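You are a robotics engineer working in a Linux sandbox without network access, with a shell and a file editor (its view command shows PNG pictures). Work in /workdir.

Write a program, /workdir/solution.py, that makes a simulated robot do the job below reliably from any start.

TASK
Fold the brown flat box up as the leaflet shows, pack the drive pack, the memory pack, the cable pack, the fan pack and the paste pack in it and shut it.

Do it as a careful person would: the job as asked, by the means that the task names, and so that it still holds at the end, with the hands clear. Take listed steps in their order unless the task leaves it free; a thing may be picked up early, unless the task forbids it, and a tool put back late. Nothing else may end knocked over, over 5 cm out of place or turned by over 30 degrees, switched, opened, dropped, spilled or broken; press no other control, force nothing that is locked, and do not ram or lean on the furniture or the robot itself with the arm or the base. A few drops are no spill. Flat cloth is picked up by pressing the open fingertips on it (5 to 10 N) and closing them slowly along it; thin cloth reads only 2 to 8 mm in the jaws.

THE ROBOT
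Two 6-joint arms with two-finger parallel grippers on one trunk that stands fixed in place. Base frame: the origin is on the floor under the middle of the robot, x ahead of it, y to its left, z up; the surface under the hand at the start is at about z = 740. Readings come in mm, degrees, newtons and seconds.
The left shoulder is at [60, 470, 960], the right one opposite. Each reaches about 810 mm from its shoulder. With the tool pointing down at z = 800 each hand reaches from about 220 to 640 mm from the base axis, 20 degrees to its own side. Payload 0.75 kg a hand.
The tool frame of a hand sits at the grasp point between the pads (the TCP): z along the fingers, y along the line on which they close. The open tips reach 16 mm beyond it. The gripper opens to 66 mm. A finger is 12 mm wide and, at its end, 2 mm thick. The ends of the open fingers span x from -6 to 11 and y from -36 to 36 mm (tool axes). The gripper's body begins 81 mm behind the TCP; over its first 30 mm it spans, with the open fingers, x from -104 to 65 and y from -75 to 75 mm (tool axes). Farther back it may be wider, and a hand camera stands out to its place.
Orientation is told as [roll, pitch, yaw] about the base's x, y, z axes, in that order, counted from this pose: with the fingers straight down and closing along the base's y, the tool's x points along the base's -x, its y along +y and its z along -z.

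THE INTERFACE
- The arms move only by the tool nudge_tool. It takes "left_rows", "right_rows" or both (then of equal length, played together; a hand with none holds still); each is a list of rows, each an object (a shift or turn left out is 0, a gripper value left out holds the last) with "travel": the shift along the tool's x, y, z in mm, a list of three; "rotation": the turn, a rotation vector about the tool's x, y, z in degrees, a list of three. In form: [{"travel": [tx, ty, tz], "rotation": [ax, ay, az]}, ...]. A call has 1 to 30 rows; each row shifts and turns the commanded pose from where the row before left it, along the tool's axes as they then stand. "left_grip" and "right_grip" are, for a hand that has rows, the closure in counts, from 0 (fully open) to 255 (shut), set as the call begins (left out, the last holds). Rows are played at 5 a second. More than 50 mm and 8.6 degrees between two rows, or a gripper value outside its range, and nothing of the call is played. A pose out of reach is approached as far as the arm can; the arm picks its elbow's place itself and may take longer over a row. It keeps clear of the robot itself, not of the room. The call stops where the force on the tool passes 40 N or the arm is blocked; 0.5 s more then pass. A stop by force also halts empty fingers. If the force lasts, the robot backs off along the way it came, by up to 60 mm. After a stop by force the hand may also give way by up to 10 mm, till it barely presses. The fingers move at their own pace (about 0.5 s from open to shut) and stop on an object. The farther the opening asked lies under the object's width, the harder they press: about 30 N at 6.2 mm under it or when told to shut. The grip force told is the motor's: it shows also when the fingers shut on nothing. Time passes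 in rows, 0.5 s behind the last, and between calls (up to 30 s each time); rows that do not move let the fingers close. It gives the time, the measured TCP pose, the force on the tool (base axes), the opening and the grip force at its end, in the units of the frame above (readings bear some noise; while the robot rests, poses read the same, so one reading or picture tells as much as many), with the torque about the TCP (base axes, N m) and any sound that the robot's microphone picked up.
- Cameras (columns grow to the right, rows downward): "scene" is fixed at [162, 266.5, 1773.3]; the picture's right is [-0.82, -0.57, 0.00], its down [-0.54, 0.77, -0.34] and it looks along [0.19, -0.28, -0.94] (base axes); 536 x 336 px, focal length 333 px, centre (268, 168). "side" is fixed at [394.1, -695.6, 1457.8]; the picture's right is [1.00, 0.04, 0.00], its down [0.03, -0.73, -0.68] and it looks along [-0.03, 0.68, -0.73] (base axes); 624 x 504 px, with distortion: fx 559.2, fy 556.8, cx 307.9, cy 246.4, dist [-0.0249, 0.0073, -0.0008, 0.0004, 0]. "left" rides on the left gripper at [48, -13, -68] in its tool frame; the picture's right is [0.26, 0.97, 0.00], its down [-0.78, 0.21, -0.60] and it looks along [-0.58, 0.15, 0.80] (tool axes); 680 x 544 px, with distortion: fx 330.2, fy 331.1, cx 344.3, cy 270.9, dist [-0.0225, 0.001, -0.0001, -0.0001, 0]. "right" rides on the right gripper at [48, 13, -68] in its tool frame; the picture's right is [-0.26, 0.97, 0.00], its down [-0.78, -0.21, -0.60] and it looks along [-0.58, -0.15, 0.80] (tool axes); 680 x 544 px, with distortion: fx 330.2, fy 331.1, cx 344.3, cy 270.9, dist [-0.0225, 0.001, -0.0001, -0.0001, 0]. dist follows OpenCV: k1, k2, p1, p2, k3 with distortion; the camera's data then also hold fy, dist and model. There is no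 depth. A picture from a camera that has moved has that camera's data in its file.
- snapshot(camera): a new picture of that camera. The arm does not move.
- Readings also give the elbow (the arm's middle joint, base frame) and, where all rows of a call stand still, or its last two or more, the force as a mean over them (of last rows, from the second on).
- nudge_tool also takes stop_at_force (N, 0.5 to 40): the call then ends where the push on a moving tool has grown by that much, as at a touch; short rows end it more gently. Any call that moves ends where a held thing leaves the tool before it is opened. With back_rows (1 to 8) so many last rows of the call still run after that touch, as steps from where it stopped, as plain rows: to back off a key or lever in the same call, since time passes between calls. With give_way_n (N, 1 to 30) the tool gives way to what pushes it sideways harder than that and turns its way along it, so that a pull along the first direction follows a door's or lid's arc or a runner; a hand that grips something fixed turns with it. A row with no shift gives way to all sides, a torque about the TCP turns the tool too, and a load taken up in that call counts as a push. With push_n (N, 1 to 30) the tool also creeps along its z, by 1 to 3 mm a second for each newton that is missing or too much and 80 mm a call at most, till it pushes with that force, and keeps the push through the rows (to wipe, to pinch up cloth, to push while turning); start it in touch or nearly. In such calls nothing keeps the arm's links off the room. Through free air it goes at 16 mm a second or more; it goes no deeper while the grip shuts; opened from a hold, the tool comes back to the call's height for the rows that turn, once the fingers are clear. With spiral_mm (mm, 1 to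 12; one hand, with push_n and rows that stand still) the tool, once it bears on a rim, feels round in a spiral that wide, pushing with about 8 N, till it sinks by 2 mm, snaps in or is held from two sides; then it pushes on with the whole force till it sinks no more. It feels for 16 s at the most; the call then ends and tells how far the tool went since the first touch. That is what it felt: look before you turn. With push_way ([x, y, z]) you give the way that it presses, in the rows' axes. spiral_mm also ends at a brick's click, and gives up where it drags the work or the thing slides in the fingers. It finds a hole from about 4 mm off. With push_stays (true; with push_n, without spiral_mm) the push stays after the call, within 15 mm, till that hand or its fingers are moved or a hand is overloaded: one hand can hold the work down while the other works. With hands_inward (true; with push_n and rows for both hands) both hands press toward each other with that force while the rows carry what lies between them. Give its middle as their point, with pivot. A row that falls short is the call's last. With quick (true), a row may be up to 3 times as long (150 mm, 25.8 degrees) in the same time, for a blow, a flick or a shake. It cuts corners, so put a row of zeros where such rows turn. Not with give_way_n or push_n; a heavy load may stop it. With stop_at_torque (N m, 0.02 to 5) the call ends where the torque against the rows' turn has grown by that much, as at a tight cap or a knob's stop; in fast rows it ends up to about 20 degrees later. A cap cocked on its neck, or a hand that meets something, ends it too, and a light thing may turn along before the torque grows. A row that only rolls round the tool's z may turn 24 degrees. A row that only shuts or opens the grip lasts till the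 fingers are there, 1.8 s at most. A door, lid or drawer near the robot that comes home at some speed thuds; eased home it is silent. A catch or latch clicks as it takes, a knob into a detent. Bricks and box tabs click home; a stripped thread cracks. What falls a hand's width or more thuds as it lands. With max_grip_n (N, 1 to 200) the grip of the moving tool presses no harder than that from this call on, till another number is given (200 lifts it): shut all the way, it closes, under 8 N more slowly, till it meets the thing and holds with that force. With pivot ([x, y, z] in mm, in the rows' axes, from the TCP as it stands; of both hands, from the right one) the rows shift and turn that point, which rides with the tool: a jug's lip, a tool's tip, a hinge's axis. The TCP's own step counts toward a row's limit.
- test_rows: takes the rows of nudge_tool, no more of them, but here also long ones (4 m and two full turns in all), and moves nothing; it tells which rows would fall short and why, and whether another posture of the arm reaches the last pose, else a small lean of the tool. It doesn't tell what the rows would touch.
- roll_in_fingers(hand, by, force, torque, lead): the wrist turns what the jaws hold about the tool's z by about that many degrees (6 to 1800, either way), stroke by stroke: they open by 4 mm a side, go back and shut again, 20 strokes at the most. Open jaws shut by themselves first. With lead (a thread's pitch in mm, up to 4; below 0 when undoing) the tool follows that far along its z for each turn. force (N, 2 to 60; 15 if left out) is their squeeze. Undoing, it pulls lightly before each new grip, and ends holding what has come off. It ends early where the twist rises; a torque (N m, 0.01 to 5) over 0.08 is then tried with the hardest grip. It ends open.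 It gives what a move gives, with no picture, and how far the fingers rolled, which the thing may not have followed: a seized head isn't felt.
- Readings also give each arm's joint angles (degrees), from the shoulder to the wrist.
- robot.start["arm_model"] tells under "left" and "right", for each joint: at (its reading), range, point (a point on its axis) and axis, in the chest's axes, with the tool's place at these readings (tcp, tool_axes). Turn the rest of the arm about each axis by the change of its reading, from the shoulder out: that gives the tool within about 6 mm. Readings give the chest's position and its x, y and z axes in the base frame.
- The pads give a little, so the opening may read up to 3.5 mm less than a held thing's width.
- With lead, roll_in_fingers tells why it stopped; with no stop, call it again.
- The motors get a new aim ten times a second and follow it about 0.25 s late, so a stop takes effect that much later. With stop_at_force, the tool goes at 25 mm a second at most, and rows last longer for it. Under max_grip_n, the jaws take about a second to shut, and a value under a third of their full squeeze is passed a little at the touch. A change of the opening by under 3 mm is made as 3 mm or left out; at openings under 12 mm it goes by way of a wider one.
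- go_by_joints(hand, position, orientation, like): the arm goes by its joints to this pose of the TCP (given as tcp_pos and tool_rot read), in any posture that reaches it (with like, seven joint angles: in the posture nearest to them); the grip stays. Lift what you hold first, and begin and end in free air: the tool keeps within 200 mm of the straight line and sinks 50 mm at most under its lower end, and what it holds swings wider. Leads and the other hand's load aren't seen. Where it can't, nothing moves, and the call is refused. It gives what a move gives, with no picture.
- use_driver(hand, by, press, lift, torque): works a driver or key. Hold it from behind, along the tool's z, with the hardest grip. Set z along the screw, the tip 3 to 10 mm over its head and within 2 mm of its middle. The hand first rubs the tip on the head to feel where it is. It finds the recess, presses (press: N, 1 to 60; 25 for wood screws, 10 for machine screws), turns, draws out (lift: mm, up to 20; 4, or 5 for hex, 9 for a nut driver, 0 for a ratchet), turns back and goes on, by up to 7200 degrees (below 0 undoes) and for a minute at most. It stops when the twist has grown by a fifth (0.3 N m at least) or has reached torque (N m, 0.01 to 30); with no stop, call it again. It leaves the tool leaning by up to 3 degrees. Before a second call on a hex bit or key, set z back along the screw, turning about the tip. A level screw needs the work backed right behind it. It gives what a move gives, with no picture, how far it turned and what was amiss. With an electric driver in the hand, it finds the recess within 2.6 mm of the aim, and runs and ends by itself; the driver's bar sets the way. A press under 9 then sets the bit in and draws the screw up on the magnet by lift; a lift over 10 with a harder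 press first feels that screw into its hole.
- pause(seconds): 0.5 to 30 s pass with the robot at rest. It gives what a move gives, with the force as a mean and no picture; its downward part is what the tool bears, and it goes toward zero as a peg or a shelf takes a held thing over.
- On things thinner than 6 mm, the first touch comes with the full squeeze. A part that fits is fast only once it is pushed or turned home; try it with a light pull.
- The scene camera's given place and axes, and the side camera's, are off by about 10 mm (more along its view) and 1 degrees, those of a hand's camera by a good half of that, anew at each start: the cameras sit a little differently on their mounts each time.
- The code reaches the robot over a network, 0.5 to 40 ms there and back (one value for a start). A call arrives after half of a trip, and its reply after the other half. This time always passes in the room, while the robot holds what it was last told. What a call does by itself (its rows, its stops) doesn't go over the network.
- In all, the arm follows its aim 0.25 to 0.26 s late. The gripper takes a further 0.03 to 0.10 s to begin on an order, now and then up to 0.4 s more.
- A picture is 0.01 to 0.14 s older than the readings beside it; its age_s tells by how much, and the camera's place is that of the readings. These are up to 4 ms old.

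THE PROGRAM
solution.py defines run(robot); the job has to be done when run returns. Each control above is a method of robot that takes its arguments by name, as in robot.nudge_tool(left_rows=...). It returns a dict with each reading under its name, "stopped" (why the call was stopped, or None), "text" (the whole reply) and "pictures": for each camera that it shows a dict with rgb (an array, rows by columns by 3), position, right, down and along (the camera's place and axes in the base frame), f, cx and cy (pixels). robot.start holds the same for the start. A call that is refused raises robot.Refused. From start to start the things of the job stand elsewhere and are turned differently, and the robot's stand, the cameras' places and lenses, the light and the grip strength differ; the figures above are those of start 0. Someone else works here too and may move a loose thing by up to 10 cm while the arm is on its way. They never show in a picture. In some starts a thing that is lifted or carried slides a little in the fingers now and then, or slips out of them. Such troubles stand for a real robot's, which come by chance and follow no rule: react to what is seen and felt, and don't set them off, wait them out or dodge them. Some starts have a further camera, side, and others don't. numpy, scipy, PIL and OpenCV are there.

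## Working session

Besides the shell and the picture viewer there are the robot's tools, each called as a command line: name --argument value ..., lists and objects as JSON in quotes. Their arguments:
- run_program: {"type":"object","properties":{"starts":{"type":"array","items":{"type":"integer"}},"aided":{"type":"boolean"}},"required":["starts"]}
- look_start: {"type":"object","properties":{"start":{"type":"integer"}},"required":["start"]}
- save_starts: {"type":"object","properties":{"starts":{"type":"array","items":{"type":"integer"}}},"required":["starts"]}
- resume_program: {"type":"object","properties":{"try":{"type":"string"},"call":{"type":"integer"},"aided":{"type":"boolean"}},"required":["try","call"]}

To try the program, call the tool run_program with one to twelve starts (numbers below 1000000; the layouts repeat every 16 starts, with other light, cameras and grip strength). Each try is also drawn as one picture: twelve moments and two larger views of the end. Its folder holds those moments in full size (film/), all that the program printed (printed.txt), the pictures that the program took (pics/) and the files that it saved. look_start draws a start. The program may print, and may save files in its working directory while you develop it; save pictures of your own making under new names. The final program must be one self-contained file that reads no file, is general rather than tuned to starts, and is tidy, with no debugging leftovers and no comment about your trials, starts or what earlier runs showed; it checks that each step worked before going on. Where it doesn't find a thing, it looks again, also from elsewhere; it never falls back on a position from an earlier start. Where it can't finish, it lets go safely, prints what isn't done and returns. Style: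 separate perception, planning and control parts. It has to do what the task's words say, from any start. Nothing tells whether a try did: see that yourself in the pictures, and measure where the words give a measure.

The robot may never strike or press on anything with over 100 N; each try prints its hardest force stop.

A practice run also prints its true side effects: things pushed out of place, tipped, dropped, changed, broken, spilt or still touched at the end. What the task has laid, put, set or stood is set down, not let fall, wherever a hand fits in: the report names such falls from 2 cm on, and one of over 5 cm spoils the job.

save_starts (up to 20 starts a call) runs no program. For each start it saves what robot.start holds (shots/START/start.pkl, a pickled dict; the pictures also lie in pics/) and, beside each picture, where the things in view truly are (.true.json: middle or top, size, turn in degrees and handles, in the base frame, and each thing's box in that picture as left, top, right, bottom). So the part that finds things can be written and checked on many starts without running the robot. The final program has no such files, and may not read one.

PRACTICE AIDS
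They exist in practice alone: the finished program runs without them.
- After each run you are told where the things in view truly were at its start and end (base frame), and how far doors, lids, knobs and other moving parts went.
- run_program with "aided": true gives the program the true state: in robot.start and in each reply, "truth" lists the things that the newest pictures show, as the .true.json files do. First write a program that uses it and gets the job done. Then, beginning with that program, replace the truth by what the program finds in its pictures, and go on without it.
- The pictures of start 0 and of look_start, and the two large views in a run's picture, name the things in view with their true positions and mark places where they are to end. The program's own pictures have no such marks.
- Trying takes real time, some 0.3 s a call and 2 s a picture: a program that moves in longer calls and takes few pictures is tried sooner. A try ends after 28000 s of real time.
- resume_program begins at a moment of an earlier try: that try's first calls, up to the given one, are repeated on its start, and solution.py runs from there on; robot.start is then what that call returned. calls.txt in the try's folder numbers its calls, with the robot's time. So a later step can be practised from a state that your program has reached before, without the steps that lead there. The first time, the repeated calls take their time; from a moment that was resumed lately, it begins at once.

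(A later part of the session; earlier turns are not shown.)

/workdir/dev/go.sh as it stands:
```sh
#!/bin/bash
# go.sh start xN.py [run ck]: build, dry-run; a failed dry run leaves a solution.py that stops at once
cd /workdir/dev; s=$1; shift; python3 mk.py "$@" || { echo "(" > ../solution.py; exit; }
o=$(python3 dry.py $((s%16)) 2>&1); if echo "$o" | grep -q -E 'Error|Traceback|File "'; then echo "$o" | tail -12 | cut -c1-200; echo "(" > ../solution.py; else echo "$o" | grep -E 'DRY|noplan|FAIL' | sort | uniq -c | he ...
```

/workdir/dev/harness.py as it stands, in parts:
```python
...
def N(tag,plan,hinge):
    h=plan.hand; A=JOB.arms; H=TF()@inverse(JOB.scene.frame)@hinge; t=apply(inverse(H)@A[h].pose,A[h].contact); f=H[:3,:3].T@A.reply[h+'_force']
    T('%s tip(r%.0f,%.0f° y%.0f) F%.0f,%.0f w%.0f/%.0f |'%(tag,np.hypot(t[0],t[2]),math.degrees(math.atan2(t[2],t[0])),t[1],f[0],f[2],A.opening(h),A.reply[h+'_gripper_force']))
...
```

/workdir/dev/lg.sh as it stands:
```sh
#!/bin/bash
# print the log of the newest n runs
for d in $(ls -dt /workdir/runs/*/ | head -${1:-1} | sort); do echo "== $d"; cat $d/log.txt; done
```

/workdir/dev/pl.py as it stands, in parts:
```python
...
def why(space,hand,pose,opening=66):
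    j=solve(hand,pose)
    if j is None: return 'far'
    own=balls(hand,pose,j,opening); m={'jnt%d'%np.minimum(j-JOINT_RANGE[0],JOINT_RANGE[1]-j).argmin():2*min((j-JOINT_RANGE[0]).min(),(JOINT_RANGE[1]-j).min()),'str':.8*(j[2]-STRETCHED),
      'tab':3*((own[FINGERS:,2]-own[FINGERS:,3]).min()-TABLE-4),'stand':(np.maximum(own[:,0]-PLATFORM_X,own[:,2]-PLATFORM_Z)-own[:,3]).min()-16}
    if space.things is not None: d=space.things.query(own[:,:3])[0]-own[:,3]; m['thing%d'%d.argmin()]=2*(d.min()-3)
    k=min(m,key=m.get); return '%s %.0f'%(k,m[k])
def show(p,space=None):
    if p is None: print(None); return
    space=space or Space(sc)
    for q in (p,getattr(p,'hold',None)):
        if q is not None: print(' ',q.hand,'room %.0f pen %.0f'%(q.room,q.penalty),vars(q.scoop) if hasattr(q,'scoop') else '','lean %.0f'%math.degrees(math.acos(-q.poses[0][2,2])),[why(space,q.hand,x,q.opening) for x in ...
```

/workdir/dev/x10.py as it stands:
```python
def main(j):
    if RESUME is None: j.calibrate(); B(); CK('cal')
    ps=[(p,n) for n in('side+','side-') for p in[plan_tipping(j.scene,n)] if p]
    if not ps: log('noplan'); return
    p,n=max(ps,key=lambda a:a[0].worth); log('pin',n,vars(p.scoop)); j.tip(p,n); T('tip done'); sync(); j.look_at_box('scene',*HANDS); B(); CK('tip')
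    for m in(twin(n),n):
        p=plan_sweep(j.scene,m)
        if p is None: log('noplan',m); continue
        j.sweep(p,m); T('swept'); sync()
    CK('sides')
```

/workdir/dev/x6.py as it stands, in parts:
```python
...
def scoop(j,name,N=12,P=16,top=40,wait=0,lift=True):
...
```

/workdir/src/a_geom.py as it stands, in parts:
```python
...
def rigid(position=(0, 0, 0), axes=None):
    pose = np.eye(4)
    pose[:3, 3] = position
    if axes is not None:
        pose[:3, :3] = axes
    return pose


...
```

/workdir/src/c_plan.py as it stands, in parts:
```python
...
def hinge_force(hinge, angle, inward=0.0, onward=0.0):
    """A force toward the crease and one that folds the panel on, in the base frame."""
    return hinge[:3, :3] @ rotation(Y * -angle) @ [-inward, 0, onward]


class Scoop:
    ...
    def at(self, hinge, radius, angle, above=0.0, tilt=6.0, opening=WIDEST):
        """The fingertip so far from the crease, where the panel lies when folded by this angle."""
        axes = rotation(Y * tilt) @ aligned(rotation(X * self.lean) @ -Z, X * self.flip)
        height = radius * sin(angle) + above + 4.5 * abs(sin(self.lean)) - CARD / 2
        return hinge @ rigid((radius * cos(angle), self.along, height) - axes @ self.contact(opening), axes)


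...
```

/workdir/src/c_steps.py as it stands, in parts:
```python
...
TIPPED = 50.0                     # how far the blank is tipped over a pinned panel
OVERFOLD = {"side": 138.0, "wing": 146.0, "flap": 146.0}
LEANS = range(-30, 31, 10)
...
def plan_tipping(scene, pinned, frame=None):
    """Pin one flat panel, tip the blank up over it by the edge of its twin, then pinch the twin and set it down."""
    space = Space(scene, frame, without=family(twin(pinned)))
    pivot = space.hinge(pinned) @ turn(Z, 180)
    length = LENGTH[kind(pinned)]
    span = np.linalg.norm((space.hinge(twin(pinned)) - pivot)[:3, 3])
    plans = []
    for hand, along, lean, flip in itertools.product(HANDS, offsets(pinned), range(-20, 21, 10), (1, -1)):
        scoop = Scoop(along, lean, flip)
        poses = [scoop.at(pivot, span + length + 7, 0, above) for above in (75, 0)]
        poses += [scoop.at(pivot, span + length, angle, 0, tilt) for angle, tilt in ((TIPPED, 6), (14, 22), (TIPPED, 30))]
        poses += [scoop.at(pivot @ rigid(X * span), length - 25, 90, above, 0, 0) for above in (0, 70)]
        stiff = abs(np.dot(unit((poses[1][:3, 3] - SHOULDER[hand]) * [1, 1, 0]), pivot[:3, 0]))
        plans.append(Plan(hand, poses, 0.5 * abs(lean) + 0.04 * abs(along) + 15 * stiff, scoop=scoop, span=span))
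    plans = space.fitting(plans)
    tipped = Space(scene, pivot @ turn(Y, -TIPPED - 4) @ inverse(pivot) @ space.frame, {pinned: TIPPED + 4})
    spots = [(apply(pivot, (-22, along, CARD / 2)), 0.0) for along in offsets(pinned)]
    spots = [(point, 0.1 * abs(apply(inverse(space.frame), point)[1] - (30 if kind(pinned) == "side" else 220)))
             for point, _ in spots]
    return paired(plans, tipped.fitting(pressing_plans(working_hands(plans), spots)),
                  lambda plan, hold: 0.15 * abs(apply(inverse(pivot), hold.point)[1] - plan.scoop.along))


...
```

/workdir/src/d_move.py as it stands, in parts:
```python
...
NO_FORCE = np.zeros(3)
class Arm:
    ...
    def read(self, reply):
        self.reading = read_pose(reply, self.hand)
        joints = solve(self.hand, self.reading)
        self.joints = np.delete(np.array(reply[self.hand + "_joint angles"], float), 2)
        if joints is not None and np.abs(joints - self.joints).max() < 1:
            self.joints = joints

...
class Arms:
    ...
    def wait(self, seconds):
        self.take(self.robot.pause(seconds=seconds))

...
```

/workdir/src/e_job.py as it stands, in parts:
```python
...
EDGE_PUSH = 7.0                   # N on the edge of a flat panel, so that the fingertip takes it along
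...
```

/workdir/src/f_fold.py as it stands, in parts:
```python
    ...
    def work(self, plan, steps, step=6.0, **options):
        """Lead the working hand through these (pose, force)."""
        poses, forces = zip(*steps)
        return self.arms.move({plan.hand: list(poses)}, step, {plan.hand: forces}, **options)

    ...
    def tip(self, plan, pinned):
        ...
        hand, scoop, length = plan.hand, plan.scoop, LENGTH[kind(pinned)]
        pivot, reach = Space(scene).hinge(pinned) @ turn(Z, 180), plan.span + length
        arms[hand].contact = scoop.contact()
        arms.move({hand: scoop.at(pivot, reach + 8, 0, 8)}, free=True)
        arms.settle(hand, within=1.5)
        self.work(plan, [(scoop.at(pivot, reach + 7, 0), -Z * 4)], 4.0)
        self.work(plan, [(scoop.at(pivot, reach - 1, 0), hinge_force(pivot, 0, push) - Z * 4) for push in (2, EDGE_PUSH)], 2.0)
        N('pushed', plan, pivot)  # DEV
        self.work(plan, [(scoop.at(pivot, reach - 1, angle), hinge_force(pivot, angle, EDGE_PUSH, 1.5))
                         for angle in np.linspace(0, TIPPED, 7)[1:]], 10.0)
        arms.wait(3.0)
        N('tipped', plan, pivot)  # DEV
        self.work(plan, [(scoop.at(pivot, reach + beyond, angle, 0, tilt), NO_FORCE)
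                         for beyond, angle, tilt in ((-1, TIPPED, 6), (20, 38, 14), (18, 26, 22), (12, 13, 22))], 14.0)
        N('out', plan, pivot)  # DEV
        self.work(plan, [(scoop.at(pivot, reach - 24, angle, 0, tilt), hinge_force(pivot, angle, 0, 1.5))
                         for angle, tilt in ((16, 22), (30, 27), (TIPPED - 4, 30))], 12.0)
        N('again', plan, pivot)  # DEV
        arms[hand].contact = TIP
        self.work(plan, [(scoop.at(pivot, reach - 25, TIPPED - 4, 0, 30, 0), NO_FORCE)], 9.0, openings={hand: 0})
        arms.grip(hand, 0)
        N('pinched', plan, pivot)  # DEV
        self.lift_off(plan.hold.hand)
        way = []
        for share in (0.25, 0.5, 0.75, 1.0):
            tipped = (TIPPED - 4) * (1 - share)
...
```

run_program --starts '[1,6,8,7]' --aided true

```text
start 1: the program ran to its end; ended at 116 s after 73 calls; force stops 0; side effects: none; picture: runs/031_start1/film.png
truly, at the start (base frame, mm): brown flat box middle [411.0, -69.0, 741.0], turned -12.0 degrees; drive pack middle [428.0, 339.0, 748.0], turned -74.0 degrees; brown flat box inside top [412.0, -67.0, 743.0], turned -12.0 degrees; memory pack middle [293.0, 329.0, 748.0], turned -3.0 degrees; cable pack middle [481.0, -332.0, 749.0], turned -141.0 degrees; fan pack middle [430.0, -488.0, 749.0], turned 110.0 degrees; paste pack middle [575.0, 380.0, 749.0], turned -101.0 degrees; brown flat box front wall middle [388.0, -180.0, 741.0], turned to -0.0 degrees (shut 90.0, open 0.0); brown flat box wall top middle [381.0, -209.0, 741.0], turned to -0.0 degrees (shut 90.0, open 0.0); brown flat box inner wall middle [375.0, -238.0, 741.0], turned to -0.0 degrees (shut 90.0, open 0.0); brown flat box left front ear middle [263.0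, -153.0, 741.0], turned to -0.0 degrees (shut 90.0, open 0.0); brown flat box left lid wing middle [343.0, 175.0, 741.0], turned to 0.0 degrees (shut 90.0, open 0.0); brown flat box right front ear middle [513.0, -206.0, 741.0], turned to -0.0 degrees (shut 90.0, open 0.0); brown flat box left side middle [286.0, -42.0, 741.0], turned to 0.0 degrees (shut 90.0, open 0.0); brown flat box left back ear middle [309.0, 68.0, 741.0], turned to 0.0 degrees (shut 90.0, open 0.0); brown flat box right side middle [537.0, -96.0, 741.0], turned to 0.0 degrees (shut 90.0, open 0.0)
truly, at the end (base frame, mm): brown flat box middle [412.0, -71.0, 741.0], turned -11.0 degrees; drive pack middle [428.0, 339.0, 748.0], turned -74.0 degrees; brown flat box inside top [413.0, -69.0, 743.0], turned -11.0 degrees; memory pack middle [293.0, 329.0, 748.0], turned -3.0 degrees; cable pack middle [481.0, -332.0, 749.0], turned -141.0 degrees; fan pack middle [430.0, -488.0, 749.0], turned 110.0 degrees; paste pack middle [575.0, 380.0, 749.0], turned -101.0 degrees; brown flat box right side middle [516.0, -92.0, 768.0], turned to 79.6 degrees (shut 90.0, open 0.0); brown flat box right front ear middle [495.0, -202.0, 767.0], turned to -1.2 degrees (shut 90.0, open 0.0); brown flat box back wall middle [435.0, 40.0, 742.0], turned to 0.6 degrees (shut 90.0, open 0.0); brown flat box right back ear middle [539.0, 19.0, 767.0], turned to -1.2 degrees (shut 90.0, open 0.0); brown flat box front wall middle [390.0, -182.0, 742.0], turned to 0.0 degrees (shut 90.0, open 0.0); brown flat box wall top middle [384.0, -211.0, 742.0], turned to -0.0 degrees (shut 90.0, open 0.0); brown flat box left side middle [287.0, -45.0, 742.0], turned to 0.4 degrees (shut 90.0, open 0.0); brown flat box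 left back ear middle [309.0, 65.0, 742.0], turned to -0.0 degrees (shut 90.0, open 0.0); brown flat box inner wall middle [378.0, -240.0, 742.0], turned to -0.0 degrees (shut 90.0, open 0.0)
truly, parts that move: brown flat box front wall turns from 90 (shut) to 0 (open) degrees: -0 at the start, -0 to 1.1 on the way, 0 at the end; brown flat box wall top turns from 90 (shut) to 0 (open) degrees: -0 at the start, -0 to -0 on the way, -0 at the end; brown flat box inner wall turns from 90 (shut) to 0 (open) degrees: -0 at the start, -0 to -0 on the way, -0 at the end; brown flat box left front ear turns from 90 (shut) to 0 (open) degrees: -0 at the start, -0.3 to -0 on the way, 0 at the end; brown flat box left lid wing turns from 90 (shut) to 0 (open) degrees: 0 at the start, 0 to 0 on the way, -0 at the end; brown flat box right front ear turns from 90 (shut) to 0 (open) degrees: -0 at the start, -5.5 to -0 on the way, -1.2 at the end; brown flat box left side turns from 90 (shut) to 0 (open) degrees: 0 at the start, 0 to 12 on the way, 0.4 at the end; brown flat box left back ear turns from 90 (shut) to 0 (open) degrees: 0 at the start, -0.3 to 0 on the way, -0 at the end

start 6: the program ran to its end; ended at 97 s after 64 calls; force stops 0; side effects: none; picture: runs/031_start6/film.png
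truly, at the start (base frame, mm): brown flat box middle [411.0, -172.0, 741.0], turned -24.0 degrees; drive pack middle [554.0, 373.0, 748.0], turned -143.0 degrees; brown flat box inside top [411.0, -170.0, 743.0], turned -24.0 degrees; memory pack middle [371.0, 205.0, 748.0], turned -64.0 degrees; cable pack middle [493.0, -406.0, 749.0], turned -56.0 degrees; fan pack middle [496.0, -537.0, 749.0], turned -150.0 degrees; paste pack middle [387.0, 316.0, 749.0], turned -53.0 degrees; brown flat box left lid wing middle [393.0, 81.0, 741.0], turned to 0.0 degrees (shut 90.0, open 0.0); brown flat box front wall middle [365.0, -275.0, 741.0], turned to -0.0 degrees (shut 90.0, open 0.0); brown flat box left back ear middle [339.0, -17.0, 741.0], turned to 0.0 degrees (shut 90.0, open 0.0); brown flat box wall top middle [353.0, -303.0, 741.0], turned to -0.0 degrees (shut 90.0, open 0.0); brown flat box inner wall middle [341.0, -330.0, 741.0], turned to -0.0 degrees (shut 90.0, open 0.0); brown flat box left front ear middle [248.0, -223.0, 741.0], turned to -0.0 degrees (shut 90.0, open 0.0); brown flat box left side middle [293.0, -120.0, 741.0], turned to 0.0 degrees (shut 90.0, open 0.0); brown flat box lid middle [499.0, 31.0, 741.0], turned to 0.0 degrees (shut 90.0, open 0.0); brown flat box right front ear middle [483.0, -326.0, 741.0], turned to -0.0 degrees (shut 90.0, open 0.0)
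truly, at the end (base frame, mm): brown flat box middle [409.0, -174.0, 741.0], turned -25.0 degrees; drive pack middle [554.0, 373.0, 748.0], turned -143.0 degrees; brown flat box inside top [409.0, -172.0, 743.0], turned -25.0 degrees; memory pack middle [371.0, 205.0, 748.0], turned -64.0 degrees; cable pack middle [493.0, -406.0, 749.0], turned -56.0 degrees; fan pack middle [496.0, -537.0, 749.0], turned -150.0 degrees; paste pack middle [387.0, 316.0, 749.0], turned -53.0 degrees; brown flat box back wall middle [457.0, -71.0, 742.0], turned to 0.5 degrees (shut 90.0, open 0.0); brown flat box right side middle [525.0, -228.0, 742.0], turned to 0.0 degrees (shut 90.0, open 0.0); brown flat box left back ear middle [341.0, -17.0, 746.0], turned to 0.6 degrees (shut 90.0, open 0.0); brown flat box right front ear middle [477.0, -330.0, 742.0], turned to 0.0 degrees (shut 90.0, open 0.0); brown flat box right back ear middle [572.0, -126.0, 742.0], turned to 0.0 degrees (shut 90.0, open 0.0); brown flat box left side middle [293.0, -119.0, 746.0], turned to 10.0 degrees (shut 90.0, open 0.0); brown flat box lid middle [503.0, 27.0, 742.0], turned to -0.7 degrees (shut 90.0, open 0.0); brown flat box front wall middle [361.0, -276.0, 742.0], turned to 0.2 degrees (shut 90.0, open 0.0); brown flat box wall top middle [348.0, -303.0, 742.0], turned to 0.1 degrees (shut 90.0, open 0.0)
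truly, parts that move: brown flat box left lid wing turns from 90 (shut) to 0 (open) degrees: 0 at the start, 0 to 1.4 on the way, 1.4 at the end; brown flat box front wall turns from 90 (shut) to 0 (open) degrees: -0 at the start, -0 to 2.8 on the way, 0.2 at the end; brown flat box left back ear turns from 90 (shut) to 0 (open) degrees: 0 at the start, 0 to 0.6 on the way, 0.6 at the end; brown flat box wall top turns from 90 (shut) to 0 (open) degrees: -0 at the start, -0 to 0.1 on the way, 0.1 at the end; brown flat box inner wall turns from 90 (shut) to 0 (open) degrees: -0 at the start, -0 to 0.1 on the way, 0.1 at the end; brown flat box left front ear turns from 90 (shut) to 0 (open) degrees: -0 at the start, -0 to 0.1 on the way, 0 at the end; brown flat box left side turns from 90 (shut) to 0 (open) degrees: 0 at the start, 0 to 45.7 on the way, 10 at the end; brown flat box lid turns from 90 (shut) to 0 (open) degrees: 0 at the start, -0.7 to 0 on the way, -0.7 at the end

start 8: the program ran to its end; ended at 124 s after 75 calls; force stops 0; side effects: none; picture: runs/031_start8/film.png
truly, at the start (base frame, mm): brown flat box middle [443.0, -132.0, 741.0], turned 32.0 degrees; drive pack middle [522.0, 290.0, 748.0], turned 39.0 degrees; brown flat box inside top [442.0, -131.0, 743.0], turned 32.0 degrees; memory pack middle [402.0, 283.0, 748.0], turned 128.0 degrees; cable pack middle [556.0, -413.0, 749.0], turned -145.0 degrees; fan pack middle [308.0, -421.0, 749.0], turned -56.0 degrees; paste pack middle [374.0, 406.0, 749.0], turned -126.0 degrees; brown flat box lid middle [325.0, 55.0, 741.0], turned to -0.0 degrees (shut 90.0, open 0.0); brown flat box left side middle [335.0, -201.0, 741.0], turned to 0.0 degrees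 (shut 90.0, open 0.0); brown flat box right lid wing middle [423.0, 121.0, 741.0], turned to 0.0 degrees (shut 90.0, open 0.0); brown flat box lid flap middle [270.0, 143.0, 741.0], turned to 0.0 degrees (shut 90.0, open 0.0); brown flat box left front ear middle [395.0, -296.0, 741.0], turned to -0.0 degrees (shut 90.0, open 0.0); brown flat box back wall middle [383.0, -36.0, 741.0], turned to -0.0 degrees (shut 90.0, open 0.0); brown flat box left back ear middle [275.0, -105.0, 741.0], turned to 0.0 degrees (shut 90.0, open 0.0); brown flat box left lid wing middle [224.0, -5.0, 741.0], turned to 0.0 degrees (shut 90.0, open 0.0); brown flat box front wall middle [504.0, -228.0, 741.0], turned to -0.0 degrees (shut 90.0, open 0.0)
truly, at the end (base frame, mm): brown flat box middle [446.0, -132.0, 741.0], turned 32.0 degrees; drive pack middle [522.0, 290.0, 748.0], turned 39.0 degrees; brown flat box inside top [445.0, -130.0, 743.0], turned 32.0 degrees; memory pack middle [402.0, 283.0, 748.0], turned 128.0 degrees; cable pack middle [556.0, -413.0, 749.0], turned -145.0 degrees; fan pack middle [308.0, -421.0, 749.0], turned -56.0 degrees; paste pack middle [374.0, 406.0, 749.0], turned -126.0 degrees; brown flat box right back ear middle [475.0, 20.0, 768.0], turned to -0.9 degrees (shut 90.0, open 0.0); brown flat box right side middle [535.0, -75.0, 768.0], turned to 80.6 degrees (shut 90.0, open 0.0); brown flat box front wall middle [507.0, -227.0, 742.0], turned to 0.0 degrees (shut 90.0, open 0.0); brown flat box right front ear middle [596.0, -169.0, 768.0], turned to -0.9 degrees (shut 90.0, open 0.0); brown flat box wall top middle [523.0, -252.0, 742.0], turned to 0.0 degrees (shut 90.0, open 0.0); brown flat box back wall middle [385.0, -36.0,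 742.0], turned to 0.6 degrees (shut 90.0, open 0.0); brown flat box inner wall middle [539.0, -277.0, 742.0], turned to 0.0 degrees (shut 90.0, open 0.0); brown flat box left side middle [338.0, -200.0, 743.0], turned to 2.4 degrees (shut 90.0, open 0.0); brown flat box right lid wing middle [425.0, 121.0, 742.0], turned to 1.3 degrees (shut 90.0, open 0.0)
truly, parts that move: brown flat box lid turns from 90 (shut) to 0 (open) degrees: -0 at the start, -1 to 6.4 on the way, -0.7 at the end; brown flat box left side turns from 90 (shut) to 0 (open) degrees: 0 at the start, 0 to 15.5 on the way, 2.4 at the end; brown flat box right lid wing turns from 90 (shut) to 0 (open) degrees: 0 at the start, 0 to 7.3 on the way, 1.3 at the end; brown flat box lid flap turns from 90 (shut) to 0 (open) degrees: 0 at the start, 0 to 0 on the way, 0 at the end; brown flat box left front ear turns from 90 (shut) to 0 (open) degrees: -0 at the start, -0.3 to -0 on the way, -0.1 at the end; brown flat box back wall turns from 90 (shut) to 0 (open) degrees: -0 at the start, -0 to 16.3 on the way, 0.6 at the end; brown flat box left back ear turns from 90 (shut) to 0 (open) degrees: 0 at the start, -0.3 to 0 on the way, -0.1 at the end; brown flat box left lid wing turns from 90 (shut) to 0 (open) degrees: 0 at the start, 0 to 0 on the way, -0 at the end

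start 7: the program ran to its end; ended at 137 s after 83 calls; force stops 0; side effects: none; picture: runs/031_start7/film.png
truly, at the start (base frame, mm): brown flat box middle [439.0, -99.0, 741.0], turned 3.0 degrees; drive pack middle [583.0, 351.0, 748.0], turned -17.0 degrees; brown flat box inside top [439.0, -97.0, 743.0], turned 3.0 degrees; memory pack middle [423.0, 327.0, 748.0], turned -133.0 degrees; cable pack middle [607.0, -329.0, 749.0], turned -16.0 degrees; fan pack middle [461.0, -379.0, 749.0], turned -83.0 degrees; paste pack middle [405.0, 466.0, 749.0], turned 15.0 degrees; brown flat box lid middle [428.0, 122.0, 741.0], turned to 0.0 degrees (shut 90.0, open 0.0); brown flat box left lid wing middle [311.0, 120.0, 741.0], turned to 0.0 degrees (shut 90.0, open 0.0); brown flat box lid flap middle [423.0, 225.0, 741.0], turned to 0.0 degrees (shut 90.0, open 0.0); brown flat box back wall middle [434.0, 14.0, 741.0], turned to -0.0 degrees (shut 90.0, open 0.0); brown flat box right lid wing middle [546.0, 131.0, 741.0], turned to 0.0 degrees (shut 90.0, open 0.0); brown flat box left back ear middle [306.0, 7.0, 741.0], turned to 0.0 degrees (shut 90.0, open 0.0); brown flat box front wall middle [445.0, -212.0, 741.0], turned to -0.0 degrees (shut 90.0, open 0.0); brown flat box left front ear middle [317.0, -218.0, 741.0], turned to -0.0 degrees (shut 90.0, open 0.0); brown flat box wall top middle [446.0, -242.0, 741.0], turned to -0.0 degrees (shut 90.0, open 0.0)
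truly, at the end (base frame, mm): brown flat box middle [437.0, -96.0, 741.0], turned 1.0 degrees; drive pack middle [583.0, 351.0, 748.0], turned -17.0 degrees; brown flat box inside top [437.0, -94.0, 743.0], turned 1.0 degrees; memory pack middle [423.0, 327.0, 748.0], turned -133.0 degrees; cable pack middle [607.0, -329.0, 749.0], turned -16.0 degrees; fan pack middle [461.0, -379.0, 749.0], turned -83.0 degrees; paste pack middle [405.0, 466.0, 749.0], turned 15.0 degrees; brown flat box right front ear middle [545.0, -207.0, 767.0], turned to -0.9 degrees (shut 90.0, open 0.0); brown flat box right side middle [544.0, -94.0, 768.0], turned to 79.6 degrees (shut 90.0, open 0.0); brown flat box left side middle [309.0, -97.0, 742.0], turned to 1.1 degrees (shut 90.0, open 0.0); brown flat box back wall middle [436.0, 18.0, 742.0], turned to 0.8 degrees (shut 90.0, open 0.0); brown flat box front wall middle [438.0, -209.0, 742.0], turned to 0.1 degrees (shut 90.0, open 0.0); brown flat box wall top middle [439.0, -239.0, 742.0], turned to -0.0 degrees (shut 90.0, open 0.0); brown flat box left back ear middle [308.0, 16.0, 742.0], turned to 0.6 degrees (shut 90.0, open 0.0); brown flat box inner wall middle [439.0, -268.0, 742.0], turned to -0.0 degrees (shut 90.0, open 0.0); brown flat box left front ear middle [310.0, -209.0, 742.0], turned to 0.5 degrees (shut 90.0, open 0.0)
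truly, parts that move: brown flat box lid turns from 90 (shut) to 0 (open) degrees: 0 at the start, -1 to 0 on the way, -1 at the end; brown flat box left lid wing turns from 90 (shut) to 0 (open) degrees: 0 at the start, 0 to 0 on the way, -0 at the end; brown flat box lid flap turns from 90 (shut) to 0 (open) degrees: 0 at the start, 0 to 0.3 on the way, 0.3 at the end; brown flat box back wall turns from 90 (shut) to 0 (open) degrees: -0 at the start, -0 to 16.2 on the way, 0.8 at the end; brown flat box right lid wing turns from 90 (shut) to 0 (open) degrees: 0 at the start, 0 to 0 on the way, 0 at the end; brown flat box left back ear turns from 90 (shut) to 0 (open) degrees: 0 at the start, -0.3 to 0.6 on the way, 0.6 at the end; brown flat box front wall turns from 90 (shut) to 0 (open) degrees: -0 at the start, -0 to 1.6 on the way, 0.1 at the end; brown flat box left front ear turns from 90 (shut) to 0 (open) degrees: -0 at the start, -0.3 to 0.5 on the way, 0.5 at the end
```

```bash
cd /workdir; dev/lg.sh 4
```

```text
== /workdir/runs/031_start1/
      est  [411.5 -65.8 348.2] 
CK cal 21 t 25.8 pics 13
pin side+ {'along': -55, 'lean': 10, 'flip': 1, 'finger': 1}
left room 16.8 pen 16.8 hold None 17.7 7.2
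      est held [409.7 -65.4 347.9] 
[27] held (411, -69, 741, -12, 0) 
[30] pushed tip(r258,-0° y-59) F11,10 w66/0 | (411, -69, 741, -12, 0) 
[32] tipped tip(r279,44° y-60) F17,2 w66/0 | (444, -77, 815, -12, 46) bwall=16 fwall=1 -side=12 +side=46
[33] out tip(r268,13° y-60) F-1,3 w66/0 | (412, -70, 745, -12, 2) +side=2
[34] again tip(r233,46° y-61) F5,-2 w66/0 | (412, -70, 745, -12, 2) +wing=1 +side=2
[36] pinched tip(r229,45° y-60) F-8,-2 w0/23 | (412, -70, 745, -12, 2) +wing=1 +side=2
[40] down tip(r19,74° y-66) F7,2 w0/23 | (413, -70, 741, -11, 0) lid=-1 +side=10
[43] tip done (413, -70, 741, -11, 0) +side=10
      est  [411.8 -65.9 348.9] side+=11 side-=2
CK tip 46 t 69.9 pics 19
left room 20.0 pen 8.2 hold None 20.0 11.5
      est held [411.7 -65.3 348.7] side+=10 side-=1 back ear-=-2 wing-=-1
[53] held (413, -70, 741, -11, 0) +side=10
[56] over tip(r44,150° y-71) F7,4 w66/0 | (413, -70, 741, -11, 0) lid=-1 +side=10
[60] swept (413, -70, 741, -11, 0) bwall=1 +side=10
right room 20.0 pen 7.1 hold None 20.0 11.5
      est held [413.8 -64.7 348.7] side+=10 front ear+=2 side-=1
[66] held (413, -70, 741, -11, 0) bwall=1 lid=-1 +side=10
[69] over tip(r39,135° y-24) F11,3 w66/0 | (412, -71, 741, -11, 0) bwall=1 +bear=-6 +fear=-6 +side=137
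[73] swept (412, -71, 741, -11, 0) bwall=1 +bear=-1 +fear=-1 +side=80
CK sides 73 t 115.6 pics 25
== /workdir/runs/031_start6/
      est  [ 407.6 -175.   335.7] 
CK cal 21 t 25.8 pics 13
pin side- {'along': 0, 'lean': 0, 'flip': 1, 'finger': 1}
right room 19.2 pen 9.4 hold None 20.0 7.5
      est held [ 409.4 -172.7  335.5] 
[27] held (411, -172, 741, -24, 0) 
[32] pushed tip(r253,-0° y-6) F8,3 w66/0 | (411, -172, 742, -24, 0) 
[34] tipped tip(r276,43° y-7) F12,4 w66/0 | (380, -160, 815, -24, 46) bwall=16 fwall=3 -side=46 +side=10
[35] out tip(r267,13° y-2) F-6,2 w66/0 | (410, -173, 746, -24, 2) -bear=1 -side=2
[36] again tip(r224,46° y1) F9,-2 w66/0 | (410, -173, 746, -24, 2) -bear=1 -wing=1 -side=2
[38] pinched tip(r229,46° y-0) F-8,-1 w0/21 | (410, -173, 746, -24, 2) -bear=1 -wing=1 -side=2
[42] down tip(r20,94° y-4) F1,4 w0/21 | (409, -172, 741, -25, 0) -bear=1 -side=10
[45] tip done (409, -172, 741, -25, 0) -bear=1 -side=10
      est  [ 406.4 -175.1  334.6] side-=8
CK tip 48 t 71.6 pics 19
right room 20.0 pen 3.0 hold None 14.7 14.8
      est held [ 408.1 -173.7  334.4] side-=8
[57] held (409, -173, 741, -25, 0) -bear=1 -wing=1 -side=10 lid=-1
[60] over tip(r47,157° y-0) F5,-3 w66/0 | (408, -173, 741, -25, 0) -bear=1 -side=10 lid=-1
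[64] swept (409, -174, 741, -25, 0) -bear=1 -side=10 lid=-1
noplan side-
CK sides 64 t 96.8 pics 22
== /workdir/runs/031_start7/
      est  [ 437.4 -102.9    2.2] 
CK cal 21 t 25.7 pics 13
pin side+ {'along': -55, 'lean': 20, 'flip': -1, 'finger': 1}
left room 12.1 pen 18.1 hold None 12.5 8.2
      est held [ 437.3 -105.9    2.8] 
[27] held (439, -99, 742, 3, 0) 
[31] pushed tip(r255,-1° y-50) F10,3 w66/0 | (440, -99, 741, 3, 0) 
[33] tipped tip(r274,43° y-49) F13,-1 w66/0 | (474, -97, 816, 3, 47) bwall=16 fwall=2 -side=8 +side=47
[34] out tip(r272,13° y-44) F0,3 w66/0 | (441, -98, 745, 2, 2) bwall=1 -side=1 +side=2
[35] again tip(r228,46° y-51) F-0,-4 w66/0 | (441, -98, 745, 2, 2) bwall=1 -side=1 +side=2
[37] pinched tip(r231,44° y-46) F-4,-2 w0/25 | (441, -98, 745, 2, 2) bwall=1 -side=1 +side=2
[41] down tip(r19,74° y-46) F5,2 w0/25 | (438, -96, 741, 1, 0) bwall=1 -bear=1 -side=1 +side=10
[44] tip done (438, -96, 741, 1, 0) bwall=1 -bear=1 -side=1 +side=10
      est  [ 436.6 -100.2    0.1] side+=12 side-=1 front ear-=2
CK tip 47 t 68.8 pics 19
right room 20.0 pen 4.1 hold None 20.0 11.5
      est held [437.2 -99.6   0.1] side+=12 side-=1 front ear-=2
[57] held (438, -96, 741, 1, 0) bwall=1 -bear=1 -side=1 lid=-1 +side=10
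[60] over tip(r38,145° y35) F6,3 w66/0 | (438, -96, 741, 1, 0) bwall=1 -bear=1 -side=1 lid=-1
[64] swept (438, -96, 741, 1, 0) bwall=1 -bear=1 -side=1 lid=-1
right room 16.2 pen 11.2 hold None 19.9 14.8
      est held [434.3 -99.9   0.1] side+=11 front ear+=-1 side-=1
[76] held (437, -95, 741, 1, 0) bwall=1 -bear=1 -side=1 +side=10
[79] over tip(r38,135° y-64) F13,2 w66/0 | (437, -95, 741, 1, 0) bwall=1 -bear=1 -side=1 +bear=-6 +fear=-6 +side=137
[83] swept (437, -96, 741, 1, 0) bwall=1 -bear=1 -side=1 +fear=-1 +side=80
CK sides 83 t 136.6 pics 25
== /workdir/runs/031_start8/
      est  [ 440.6 -130.3   32.2] 
CK cal 21 t 25.6 pics 13
pin side+ {'along': -55, 'lean': 0, 'flip': -1, 'finger': 1}
right room 20.0 pen 16.3 hold None 17.7 8.8
      est held [ 440.  -129.7   32.3] 
[27] held (443, -132, 742, 32, 0) 
[32] pushed tip(r256,-0° y-59) F14,7 w66/0 | (444, -132, 742, 32, 0) 
[34] tipped tip(r276,44° y-59) F18,4 w66/0 | (472, -115, 815, 32, 46) bwall=16 -side=16 lid=6 +bear=1 +wing=7 +side=46
[35] out tip(r270,13° y-59) F-1,2 w66/0 | (444, -132, 744, 32, 2) bwall=1 -side=3 +bear=1 +wing=1 +side=2
[36] again tip(r232,46° y-58) F4,-4 w66/0 | (444, -132, 744, 32, 2) bwall=1 -side=3 lid=-1 +bear=1 +wing=1 +side=2
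[38] pinched tip(r231,46° y-59) F-9,-1 w0/24 | (444, -132, 744, 32, 2) bwall=1 -side=3 lid=-1 +bear=1 +wing=1 +side=2
[42] down tip(r22,76° y-58) F8,1 w0/23 | (445, -132, 741, 32, 0) bwall=1 -side=3 +bear=1 +wing=1 +side=9
[45] tip done (445, -132, 741, 32, 0) bwall=1 -side=3 +bear=1 +wing=1 +side=9
      est  [ 442.6 -130.8   32.3] side+=9 wing+=2 side-=4
CK tip 48 t 71.4 pics 19
right room 20.0 pen 0.0 hold None 20.0 17.1
      est held [ 441.7 -131.2   32.4] side+=10 wing+=2 side-=3
[55] held (445, -132, 741, 32, 0) bwall=1 -side=3 lid=-1 +bear=1 +wing=1 +side=9
[58] over tip(r38,142° y-1) F9,1 w66/0 | (446, -132, 741, 32, 0) bwall=1 -side=2 lid=-1 +bear=1 +side=9
[62] swept (446, -132, 741, 32, 0) bwall=1 -side=2 lid=-1 +bear=1 +side=9
left room 8.8 pen 11.2 hold None 20.0 7.8
      est held [ 444.5 -131.    32.6] side+=9 back ear+=1 wing+=3 side-=3
[68] held (446, -132, 741, 32, 0) bwall=1 -side=2 +bear=1 +side=9
[71] over tip(r41,137° y58) F5,9 w66/1 | (446, -132, 741, 32, 0) -side=2 lid=-1 +bear=-9 +fear=-9 +side=139
[75] swept (446, -132, 741, 32, 0) bwall=1 -side=2 +bear=-1 +fear=-1 +wing=1 +side=81
CK sides 75 t 123.9 pics 25
```

```bash
cd /workdir
python3 - <<'EOF'
p='/workdir/src/f_fold.py'; s=open(p).read()
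a=s.index("        self.work(plan, [(scoop.at(pivot, reach - 1, angle), hinge_force(pivot, angle, EDGE_PUSH, 1.5))"); b=s.index("        N('again'")
s=s[:a]+'''        for angles in ((8, 16, 24, 32, 39, 46), (39, 32, 24, 16)):
            self.work(plan, [(scoop.at(pivot, reach - 1, angle), hinge_force(pivot, angle, EDGE_PUSH, 1.5))
                             for angle in angles], 12.0)
            N('tipped', plan, pivot)  # DEV
        self.work(plan, [(scoop.at(pivot, reach + beyond, angle, above, 9), NO_FORCE)
                         for beyond, angle, above in ((-1, 15, 0), (14, 12, 0), (12, 0, 2))], 12.0)
        N('out', plan, pivot)  # DEV
        self.work(plan, [(scoop.at(pivot, reach, angle, 0, tilt) @ rigid(Z * depth), hinge_force(pivot, -tilt, push))
                         for angle, tilt, depth, push in REGRIP], 10.0)
        arms.wait(2.0)
'''+s[b:]
open(p,'w').write(s)
p='/workdir/src/c_steps.py'; s=open(p).read()
s=s.replace('''OVERFOLD =''','''# Tipping it by a finger under its edge: its angle, the hand's tilt, the finger's depth and its push.
REGRIP = [(3.5, 9, 13, 2), (4, 9, 13, 5), (13, 12, 14, 5), (24, 20, 18, 4), (36, 27, 24, 2.5), (TIPPED - 2, 30, 26, 2)]
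OVERFOLD =''')
s=s.replace("((TIPPED, 6), (14, 22), (TIPPED, 30))","((TIPPED - 4, 6), (TIPPED, 30))")
open(p,'w').write(s)
EOF
dev/go.sh 1 x10.py 031_start1 cal
```

```text
resume /workdir/runs/031_start1/ 21
built
```

resume_program --try "031_start1" --call 21 --aided true

```text
start 1: the program ran to its end; ended at 117 s after 56 calls; force stops 0; side effects: none; picture: runs/032_start1/film.png
truly, at the start (base frame, mm): brown flat box middle [411.0, -69.0, 741.0], turned -12.0 degrees; drive pack middle [428.0, 339.0, 748.0], turned -74.0 degrees; brown flat box inside top [412.0, -67.0, 743.0], turned -12.0 degrees; memory pack middle [293.0, 329.0, 748.0], turned -3.0 degrees; cable pack middle [481.0, -332.0, 749.0], turned -141.0 degrees; fan pack middle [430.0, -488.0, 749.0], turned 110.0 degrees; paste pack middle [575.0, 380.0, 749.0], turned -101.0 degrees; brown flat box front wall middle [388.0, -180.0, 741.0], turned to -0.0 degrees (shut 90.0, open 0.0); brown flat box wall top middle [381.0, -209.0, 741.0], turned to -0.0 degrees (shut 90.0, open 0.0); brown flat box inner wall middle [375.0, -238.0, 741.0], turned to -0.0 degrees (shut 90.0, open 0.0); brown flat box left front ear middle [263.0, -153.0, 741.0], turned to -0.0 degrees (shut 90.0, open 0.0); brown flat box left lid wing middle [343.0, 175.0, 741.0], turned to 0.0 degrees (shut 90.0, open 0.0); brown flat box right front ear middle [513.0, -206.0, 741.0], turned to -0.0 degrees (shut 90.0, open 0.0); brown flat box left side middle [286.0, -42.0, 741.0], turned to 0.0 degrees (shut 90.0, open 0.0); brown flat box left back ear middle [309.0, 68.0, 741.0], turned to 0.0 degrees (shut 90.0, open 0.0); brown flat box right side middle [537.0, -96.0, 741.0],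 turned to 0.0 degrees (shut 90.0, open 0.0)
truly, at the end (base frame, mm): brown flat box middle [395.0, -74.0, 741.0], turned -16.0 degrees; drive pack middle [428.0, 339.0, 748.0], turned -74.0 degrees; brown flat box inside top [396.0, -72.0, 743.0], turned -16.0 degrees; memory pack middle [293.0, 329.0, 748.0], turned -3.0 degrees; cable pack middle [481.0, -332.0, 749.0], turned -141.0 degrees; fan pack middle [430.0, -488.0, 749.0], turned 110.0 degrees; paste pack middle [575.0, 380.0, 749.0], turned -101.0 degrees; brown flat box left back ear middle [323.0, 63.0, 767.0], turned to -1.2 degrees (shut 90.0, open 0.0); brown flat box left side middle [293.0, -45.0, 768.0], turned to 79.7 degrees (shut 90.0, open 0.0); brown flat box left front ear middle [262.0, -154.0, 768.0], turned to -0.8 degrees (shut 90.0, open 0.0); brown flat box front wall middle [365.0, -183.0, 742.0], turned to 0.0 degrees (shut 90.0, open 0.0); brown flat box back wall middle [426.0, 35.0, 742.0], turned to 1.0 degrees (shut 90.0, open 0.0); brown flat box right side middle [498.0, -103.0, 768.0], turned to 79.3 degrees (shut 90.0, open 0.0); brown flat box wall top middle [357.0, -212.0, 742.0], turned to -0.0 degrees (shut 90.0, open 0.0); brown flat box left lid wing middle [342.0, 174.0, 743.0], turned to 1.4 degrees (shut 90.0, open 0.0); brown flat box inner wall middle [349.0, -240.0, 742.0], turned to -0.0 degrees (shut 90.0, open 0.0)
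truly, parts that move: brown flat box front wall turns from 90 (shut) to 0 (open) degrees: -0 at the start, -0 to 3.5 on the way, 0 at the end; brown flat box wall top turns from 90 (shut) to 0 (open) degrees: -0 at the start, -0 to -0 on the way, -0 at the end; brown flat box inner wall turns from 90 (shut) to 0 (open) degrees: -0 at the start, -0 to -0 on the way, -0 at the end; brown flat box left front ear turns from 90 (shut) to 0 (open) degrees: -0 at the start, -5.8 to 0.3 on the way, -0.8 at the end; brown flat box left lid wing turns from 90 (shut) to 0 (open) degrees: 0 at the start, 0 to 1.4 on the way, 1.4 at the end; brown flat box right front ear turns from 90 (shut) to 0 (open) degrees: -0 at the start, -4.5 to -0 on the way, -1.2 at the end; brown flat box left side turns from 90 (shut) to 0 (open) degrees: 0 at the start, 0 to 137.5 on the way, 79.7 at the end; brown flat box left back ear turns from 90 (shut) to 0 (open) degrees: 0 at the start, -5.8 to 1.4 on the way, -1.2 at the end
```

```bash
cd /workdir; dev/lg.sh 1
```

```text
== /workdir/runs/032_start1/
pin side- {'along': -28, 'lean': 20, 'flip': 1, 'finger': 1}
right room 20.0 pen 21.2 hold None 20.0 4.8
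      est held [411.4 -64.6 348. ] 
[27] held (411, -69, 741, -12, 0) 
[33] pushed tip(r255,-0° y-27) F18,-1 w66/0 | (411, -69, 741, -12, 0) 
[34] tipped tip(r276,41° y-26) F12,3 w66/0 | (383, -65, 811, -13, 43) bwall=14 fwall=3 -side=43 +side=8
[35] tipped tip(r258,15° y-27) F-1,3 w66/0 | (407, -70, 768, -12, 15) bwall=3 fwall=3 -bear=1 -side=15 +side=3
[36] out tip(r268,1° y-21) F-9,3 w66/0 | (410, -70, 747, -12, 3) fwall=1 -bear=1 -side=3 +side=1
[38] again tip(r255,41° y-14) F14,-3 w66/0 | (380, -64, 814, -13, 46) bwall=15 fwall=4 -bear=1 -side=45 +side=6
[40] pinched tip(r249,42° y-14) F-11,1 w2/33 | (380, -64, 815, -13, 46) bwall=16 fwall=2 -bear=1 -side=46 +side=13
[44] down tip(r25,90° y-14) F0,11 w2/33 | (407, -78, 741, -13, 0) bwall=2 fwall=1 -bear=1 -side=23 +bear=-1 +side=87
[47] tip done (395, -73, 741, -15, 0) bwall=2 fwall=1 -bear=1 -side=23 +bear=-1 +side=48
      est  [394.4 -69.2 345.2] back=2 side+=48 side-=21 back ear-=2
CK tip 50 t 72.1 pics 6
right room 20.0 pen 6.0 hold None 20.0 11.5
      est held [395.4 -68.3 345.2] back=2 side+=47 side-=21 back ear-=2
[57] held (395, -73, 741, -15, 0) bwall=2 fwall=1 -bear=1 -side=23 lid=-1 +bear=-1 +side=48
[60] over tip(r40,134° y4) F10,0 w66/0 | (394, -73, 741, -15, 0) bwall=2 -bear=1 -side=23 lid=-1 +bear=-4 +fear=-4 +side=137
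[64] swept (395, -74, 741, -15, 0) bwall=2 -bear=1 -side=23 lid=-1 +bear=-1 +fear=-1 +side=79
left room 17.8 pen 11.2 hold None 20.0 9.7
      est held [392.6 -71.5 344.5] back=3 side+=79 front ear+=-1 back ear+=-1 side-=23 back ear-=2
[70] held (395, -74, 741, -15, 0) bwall=2 -bear=1 -wing=1 -side=23 +side=79
[73] over tip(r37,131° y-56) F15,13 w66/1 | (395, -74, 741, -16, 0) bwall=1 -bear=-6 -fear=-6 -side=138 +bear=-1 +side=79
[77] swept (395, -74, 741, -16, 0) bwall=1 -bear=-1 -fear=-1 -wing=1 -side=80 +side=79
CK sides 77 t 116.8 pics 12
```

```bash
cd /workdir; A='(360,395,430) (-130,-85,-40,5,50) (-25,0,25)'; python3 dev/fm.py half $A 'plan_sweep(sc,"side+")' 'plan_sweep(sc,"side-")'; python3 dev/fm.py sides $A 'plan_ear(sc,"front ear+")' 'plan_ear(sc,"front ear-")' 'plan_ear(sc,"back ear+")' 'plan_ear(sc,"back ear-")'; python3 dev/fm.py ears $A 'plan_front(sc)'
```

```text
plan_sweep(sc,"side+") y (-130, -85, -40, 5, 50) | yaw (-25, 0, 25)
360 r 16 r 16 r 16 r 16 r 14 | r 16 r 16 r 15 l 14 l 15 | l 12 l 14 l 15 l 16 l 16
395 r 16 r 16 r 16 r 15 r 14 | r 16 r 15 r 12 l  5 l 13 | l 11 l 14 l 14 l 15 l 16
430 r 15 r 15 r 15 r 14 r 13 | r  9 r  6 r -2   .  l  1 | l -2 l 12 l 14 l 14 l 16
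  0.9 s each
plan_sweep(sc,"side-") y (-130, -85, -40, 5, 50) | yaw (-25, 0, 25)
360 l  2 l  2 l  2 l  2 l  2 |   .    .    .    .    .  | r  2 r  2 r  2 r  2 r  2
395 l 14 l 15 l 15 l 15 l 15 |   .    .    .    .    .  | r 15 r 15 r 15 r 15 r 15
430 l  7 l 15 l 16 l 16 l 16 | r 15 r 15 l 16 l 16 l 16 | r 16 r 16 r 16 r 16 r 16
  1.3 s each
plan_ear(sc,"front ear+") y (-130, -85, -40, 5, 50) | yaw (-25, 0, 25)
360   .    .    .    .  r 31 | r 21 r 30 r 31 r 31 r 31 | r 32 r 32 r 28 r 22   . 
395   .    .    .    .    .  |   .  r 22 r 30 r 31 r 27 | r 32 r 28 r 20   .    . 
430   .    .    .    .    .  |   .    .  r 21 r 25 r 24 | r 23 r 18   .    .    . 
  0.1 s each
plan_ear(sc,"front ear-") y (-130, -85, -40, 5, 50) | yaw (-25, 0, 25)
360   .    .    .    .    .  |   .    .    .    .    .  |   .    .    .    .    . 
395   .    .    .    .    .  | r 20 r 20 r 20 r 20 r 20 | r 13 r 13 r 13 r 13 r 13
430 r 15 r 15 r 19 r 23 r 23 | r 31 r 31 r 31 r 31 r 31 | r 29 r 30 r 30 r 30 r 22
  0.1 s each
plan_ear(sc,"back ear+") y (-130, -85, -40, 5, 50) | yaw (-25, 0, 25)
360   .    .    .  l 25 l 30 | l 25 l 28 l 31 l 31 l 31 | l 30 l 32 l 27   .    . 
395   .    .    .  l  6 l 23 | l 10 l 27 l 28 l 31 l 30 | l 28 l 24   .    .    . 
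430   .    .    .    .  l  5 |   .  l 11 l 27 l 27 l 18 | l  7   .    .    .    . 
  0.1 s each
plan_ear(sc,"back ear-") y (-130, -85, -40, 5, 50) | yaw (-25, 0, 25)
360   .    .    .    .    .  |   .    .    .    .    .  |   .    .    .    .    . 
395 l-10 l  5 l 13 l 13 l 13 | l 10 l 18 l 20 l 20 l 20 |   .    .    .    .    . 
430 l 18 l 22 l 23 l 30 l 30 | l 24 l 31 l 31 l 31 l 31 |   .  l 19 l 23 l 23 l 17
  0.1 s each
plan_front(sc) y (-130, -85, -40, 5, 50) | yaw (-25, 0, 25)
360 r 24 r 24 r 24 r 24 r 24 | r 20 r 30 r 33 r 33 r 33 | r 33 r 33 r 33 r 33 r 33
395 r 34 r 34 r 31 r 31 r 31 | r 33 r 33 r 33 r 33 r 33 | r 33 r 33 r 33 r 33 r 33
430 r 34 r 34 r 34 r 31 r 30 | r 34 r 34 r 34 r 34 r 32 | r 32 r 34 r 34 r 33 r 30
  0.1 s each
```

```bash
cd /workdir; A='(330,370,410,450,490) (-290,-245,-200,-155,-110) (-25,0,25)'; python3 dev/fm.py tray $A 'plan_tipping(sc,"wing+")' 'plan_tipping(sc,"wing-")' 'plan_sweep(sc,"wing+")' 'plan_sweep(sc,"wing-")';  python3 dev/fm.py wings $A 'plan_sweep(sc,"flap")'
```

```text
plan_tipping(sc,"wing+") y (-290, -245, -200, -155, -110) | yaw (-25, 0, 25)
330 l  2 l 12 l 18 l 13 l  7 |   .    .    .    .    .  |   .    .    .    .    . 
370   .  l -1 l  5 l  3   .  |   .    .    .    .    .  |   .    .    .    .    . 
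410   .    .    .    .    .  | l  7 l  0 r  0 r  7 r  5 |   .    .    .    .    . 
450   .    .    .    .    .  | l -9   .  r -9 r -8   .  |   .    .    .    .    . 
490   .    .    .    .    .  |   .    .    .    .    .  | r  7 r 13 r 15 r 18 r  8
  0.1 s each
plan_tipping(sc,"wing-") y (-290, -245, -200, -155, -110) | yaw (-25, 0, 25)
330 r 23 r 19 r 15   .    .  |   .    .    .    .    .  |   .    .    .    .    . 
370 r 17 r 10   .    .    .  |   .    .    .    .    .  |   .    .    .    .    . 
410 r -2   .    .    .    .  | r -4   .    .  l  3 l  5 |   .    .    .    .    . 
450   .    .    .    .    .  |   .    .    .    .  l -9 |   .  l -4   .    .    . 
490   .    .    .    .    .  |   .    .    .    .    .  | l  5 l 15 l 20 l 22 l 24
  0.1 s each
plan_sweep(sc,"wing+") y (-290, -245, -200, -155, -110) | yaw (-25, 0, 25)
330 r 16 r 16 r 14 r  7   .  | r 16 r 16 l 15 l 15 l 15 | l-15 r-11 r -8 l -7 l -5
370 r 12 r 10 r  4   .    .  | r 16 r 10 l 15 l 15 l 16 | r 13 r 13 l 12 l 16 l 16
410 r  5 r -4   .    .    .  | r  7 r -7 l  7 l 13 l 16 | r 16 l 14 l 14 l 14 l 14
450   .    .    .    .    .  |   .    .    .  l -2 l  2 | l 14 l 14 l 14 l 14 l 14
490   .    .    .    .    .  |   .    .    .    .    .  | l 13 l 14 l 14 l 14 l 14
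  0.6 s each
plan_sweep(sc,"wing-") y (-290, -245, -200, -155, -110) | yaw (-25, 0, 25)
330 l 15 l 16 l 15 l 16 l 16 |   .    .    .    .    .  |   .    .    .    .    . 
370 l  7 l 16 l 16 l 15 l 16 |   .    .    .    .    .  |   .    .    .    .    . 
410 r -2 l  7 l 16 l 16 l 14 | r  7 r  7 l  7 l  7 l  7 |   .    .    .    .    . 
450 r  2 r  7 r  7 l 16 l  4 | r 16 r 16 r 16 r 14 l 16 |   .    .    .    .    . 
490 r -7 r  2 r  0   .  l -8 | r 16 r 16 r 16 l 15 l 11 | r 15 r 15 r 15 r 15 r 15
  0.9 s each
plan_sweep(sc,"flap") y (-290, -245, -200, -155, -110) | yaw (-25, 0, 25)
330 l 12 l 14 l 12 l 10 l 13 | l  8 l 13 l 13 l 13 l 11 | l -6 l -7 l -8 l -7 l -6
370 l  8 l 12 l 10 l 11 l 10 | l 10 l 10 l 13 l 13 l 14 | l  5 l  7 l 10 l 10 l  9
410 l  6 l  9 l 10 l 10 l  1 | l 11 l 13 l 13 l 13 l 13 | l 10 l 13 l 13 l 13 l 13
450 l  1 l  7 l  8 l  2 l -9 | l 10 l 13 l 12 l 10 l 13 | l  0 l 14 l 14 l 13 l 13
490   .  l  0 l  4 l -5   .  | l  1 l 10 l  4 l  0 l  3 |   .  l  7 l 14 l 14 l 14
  1.2 s each
```

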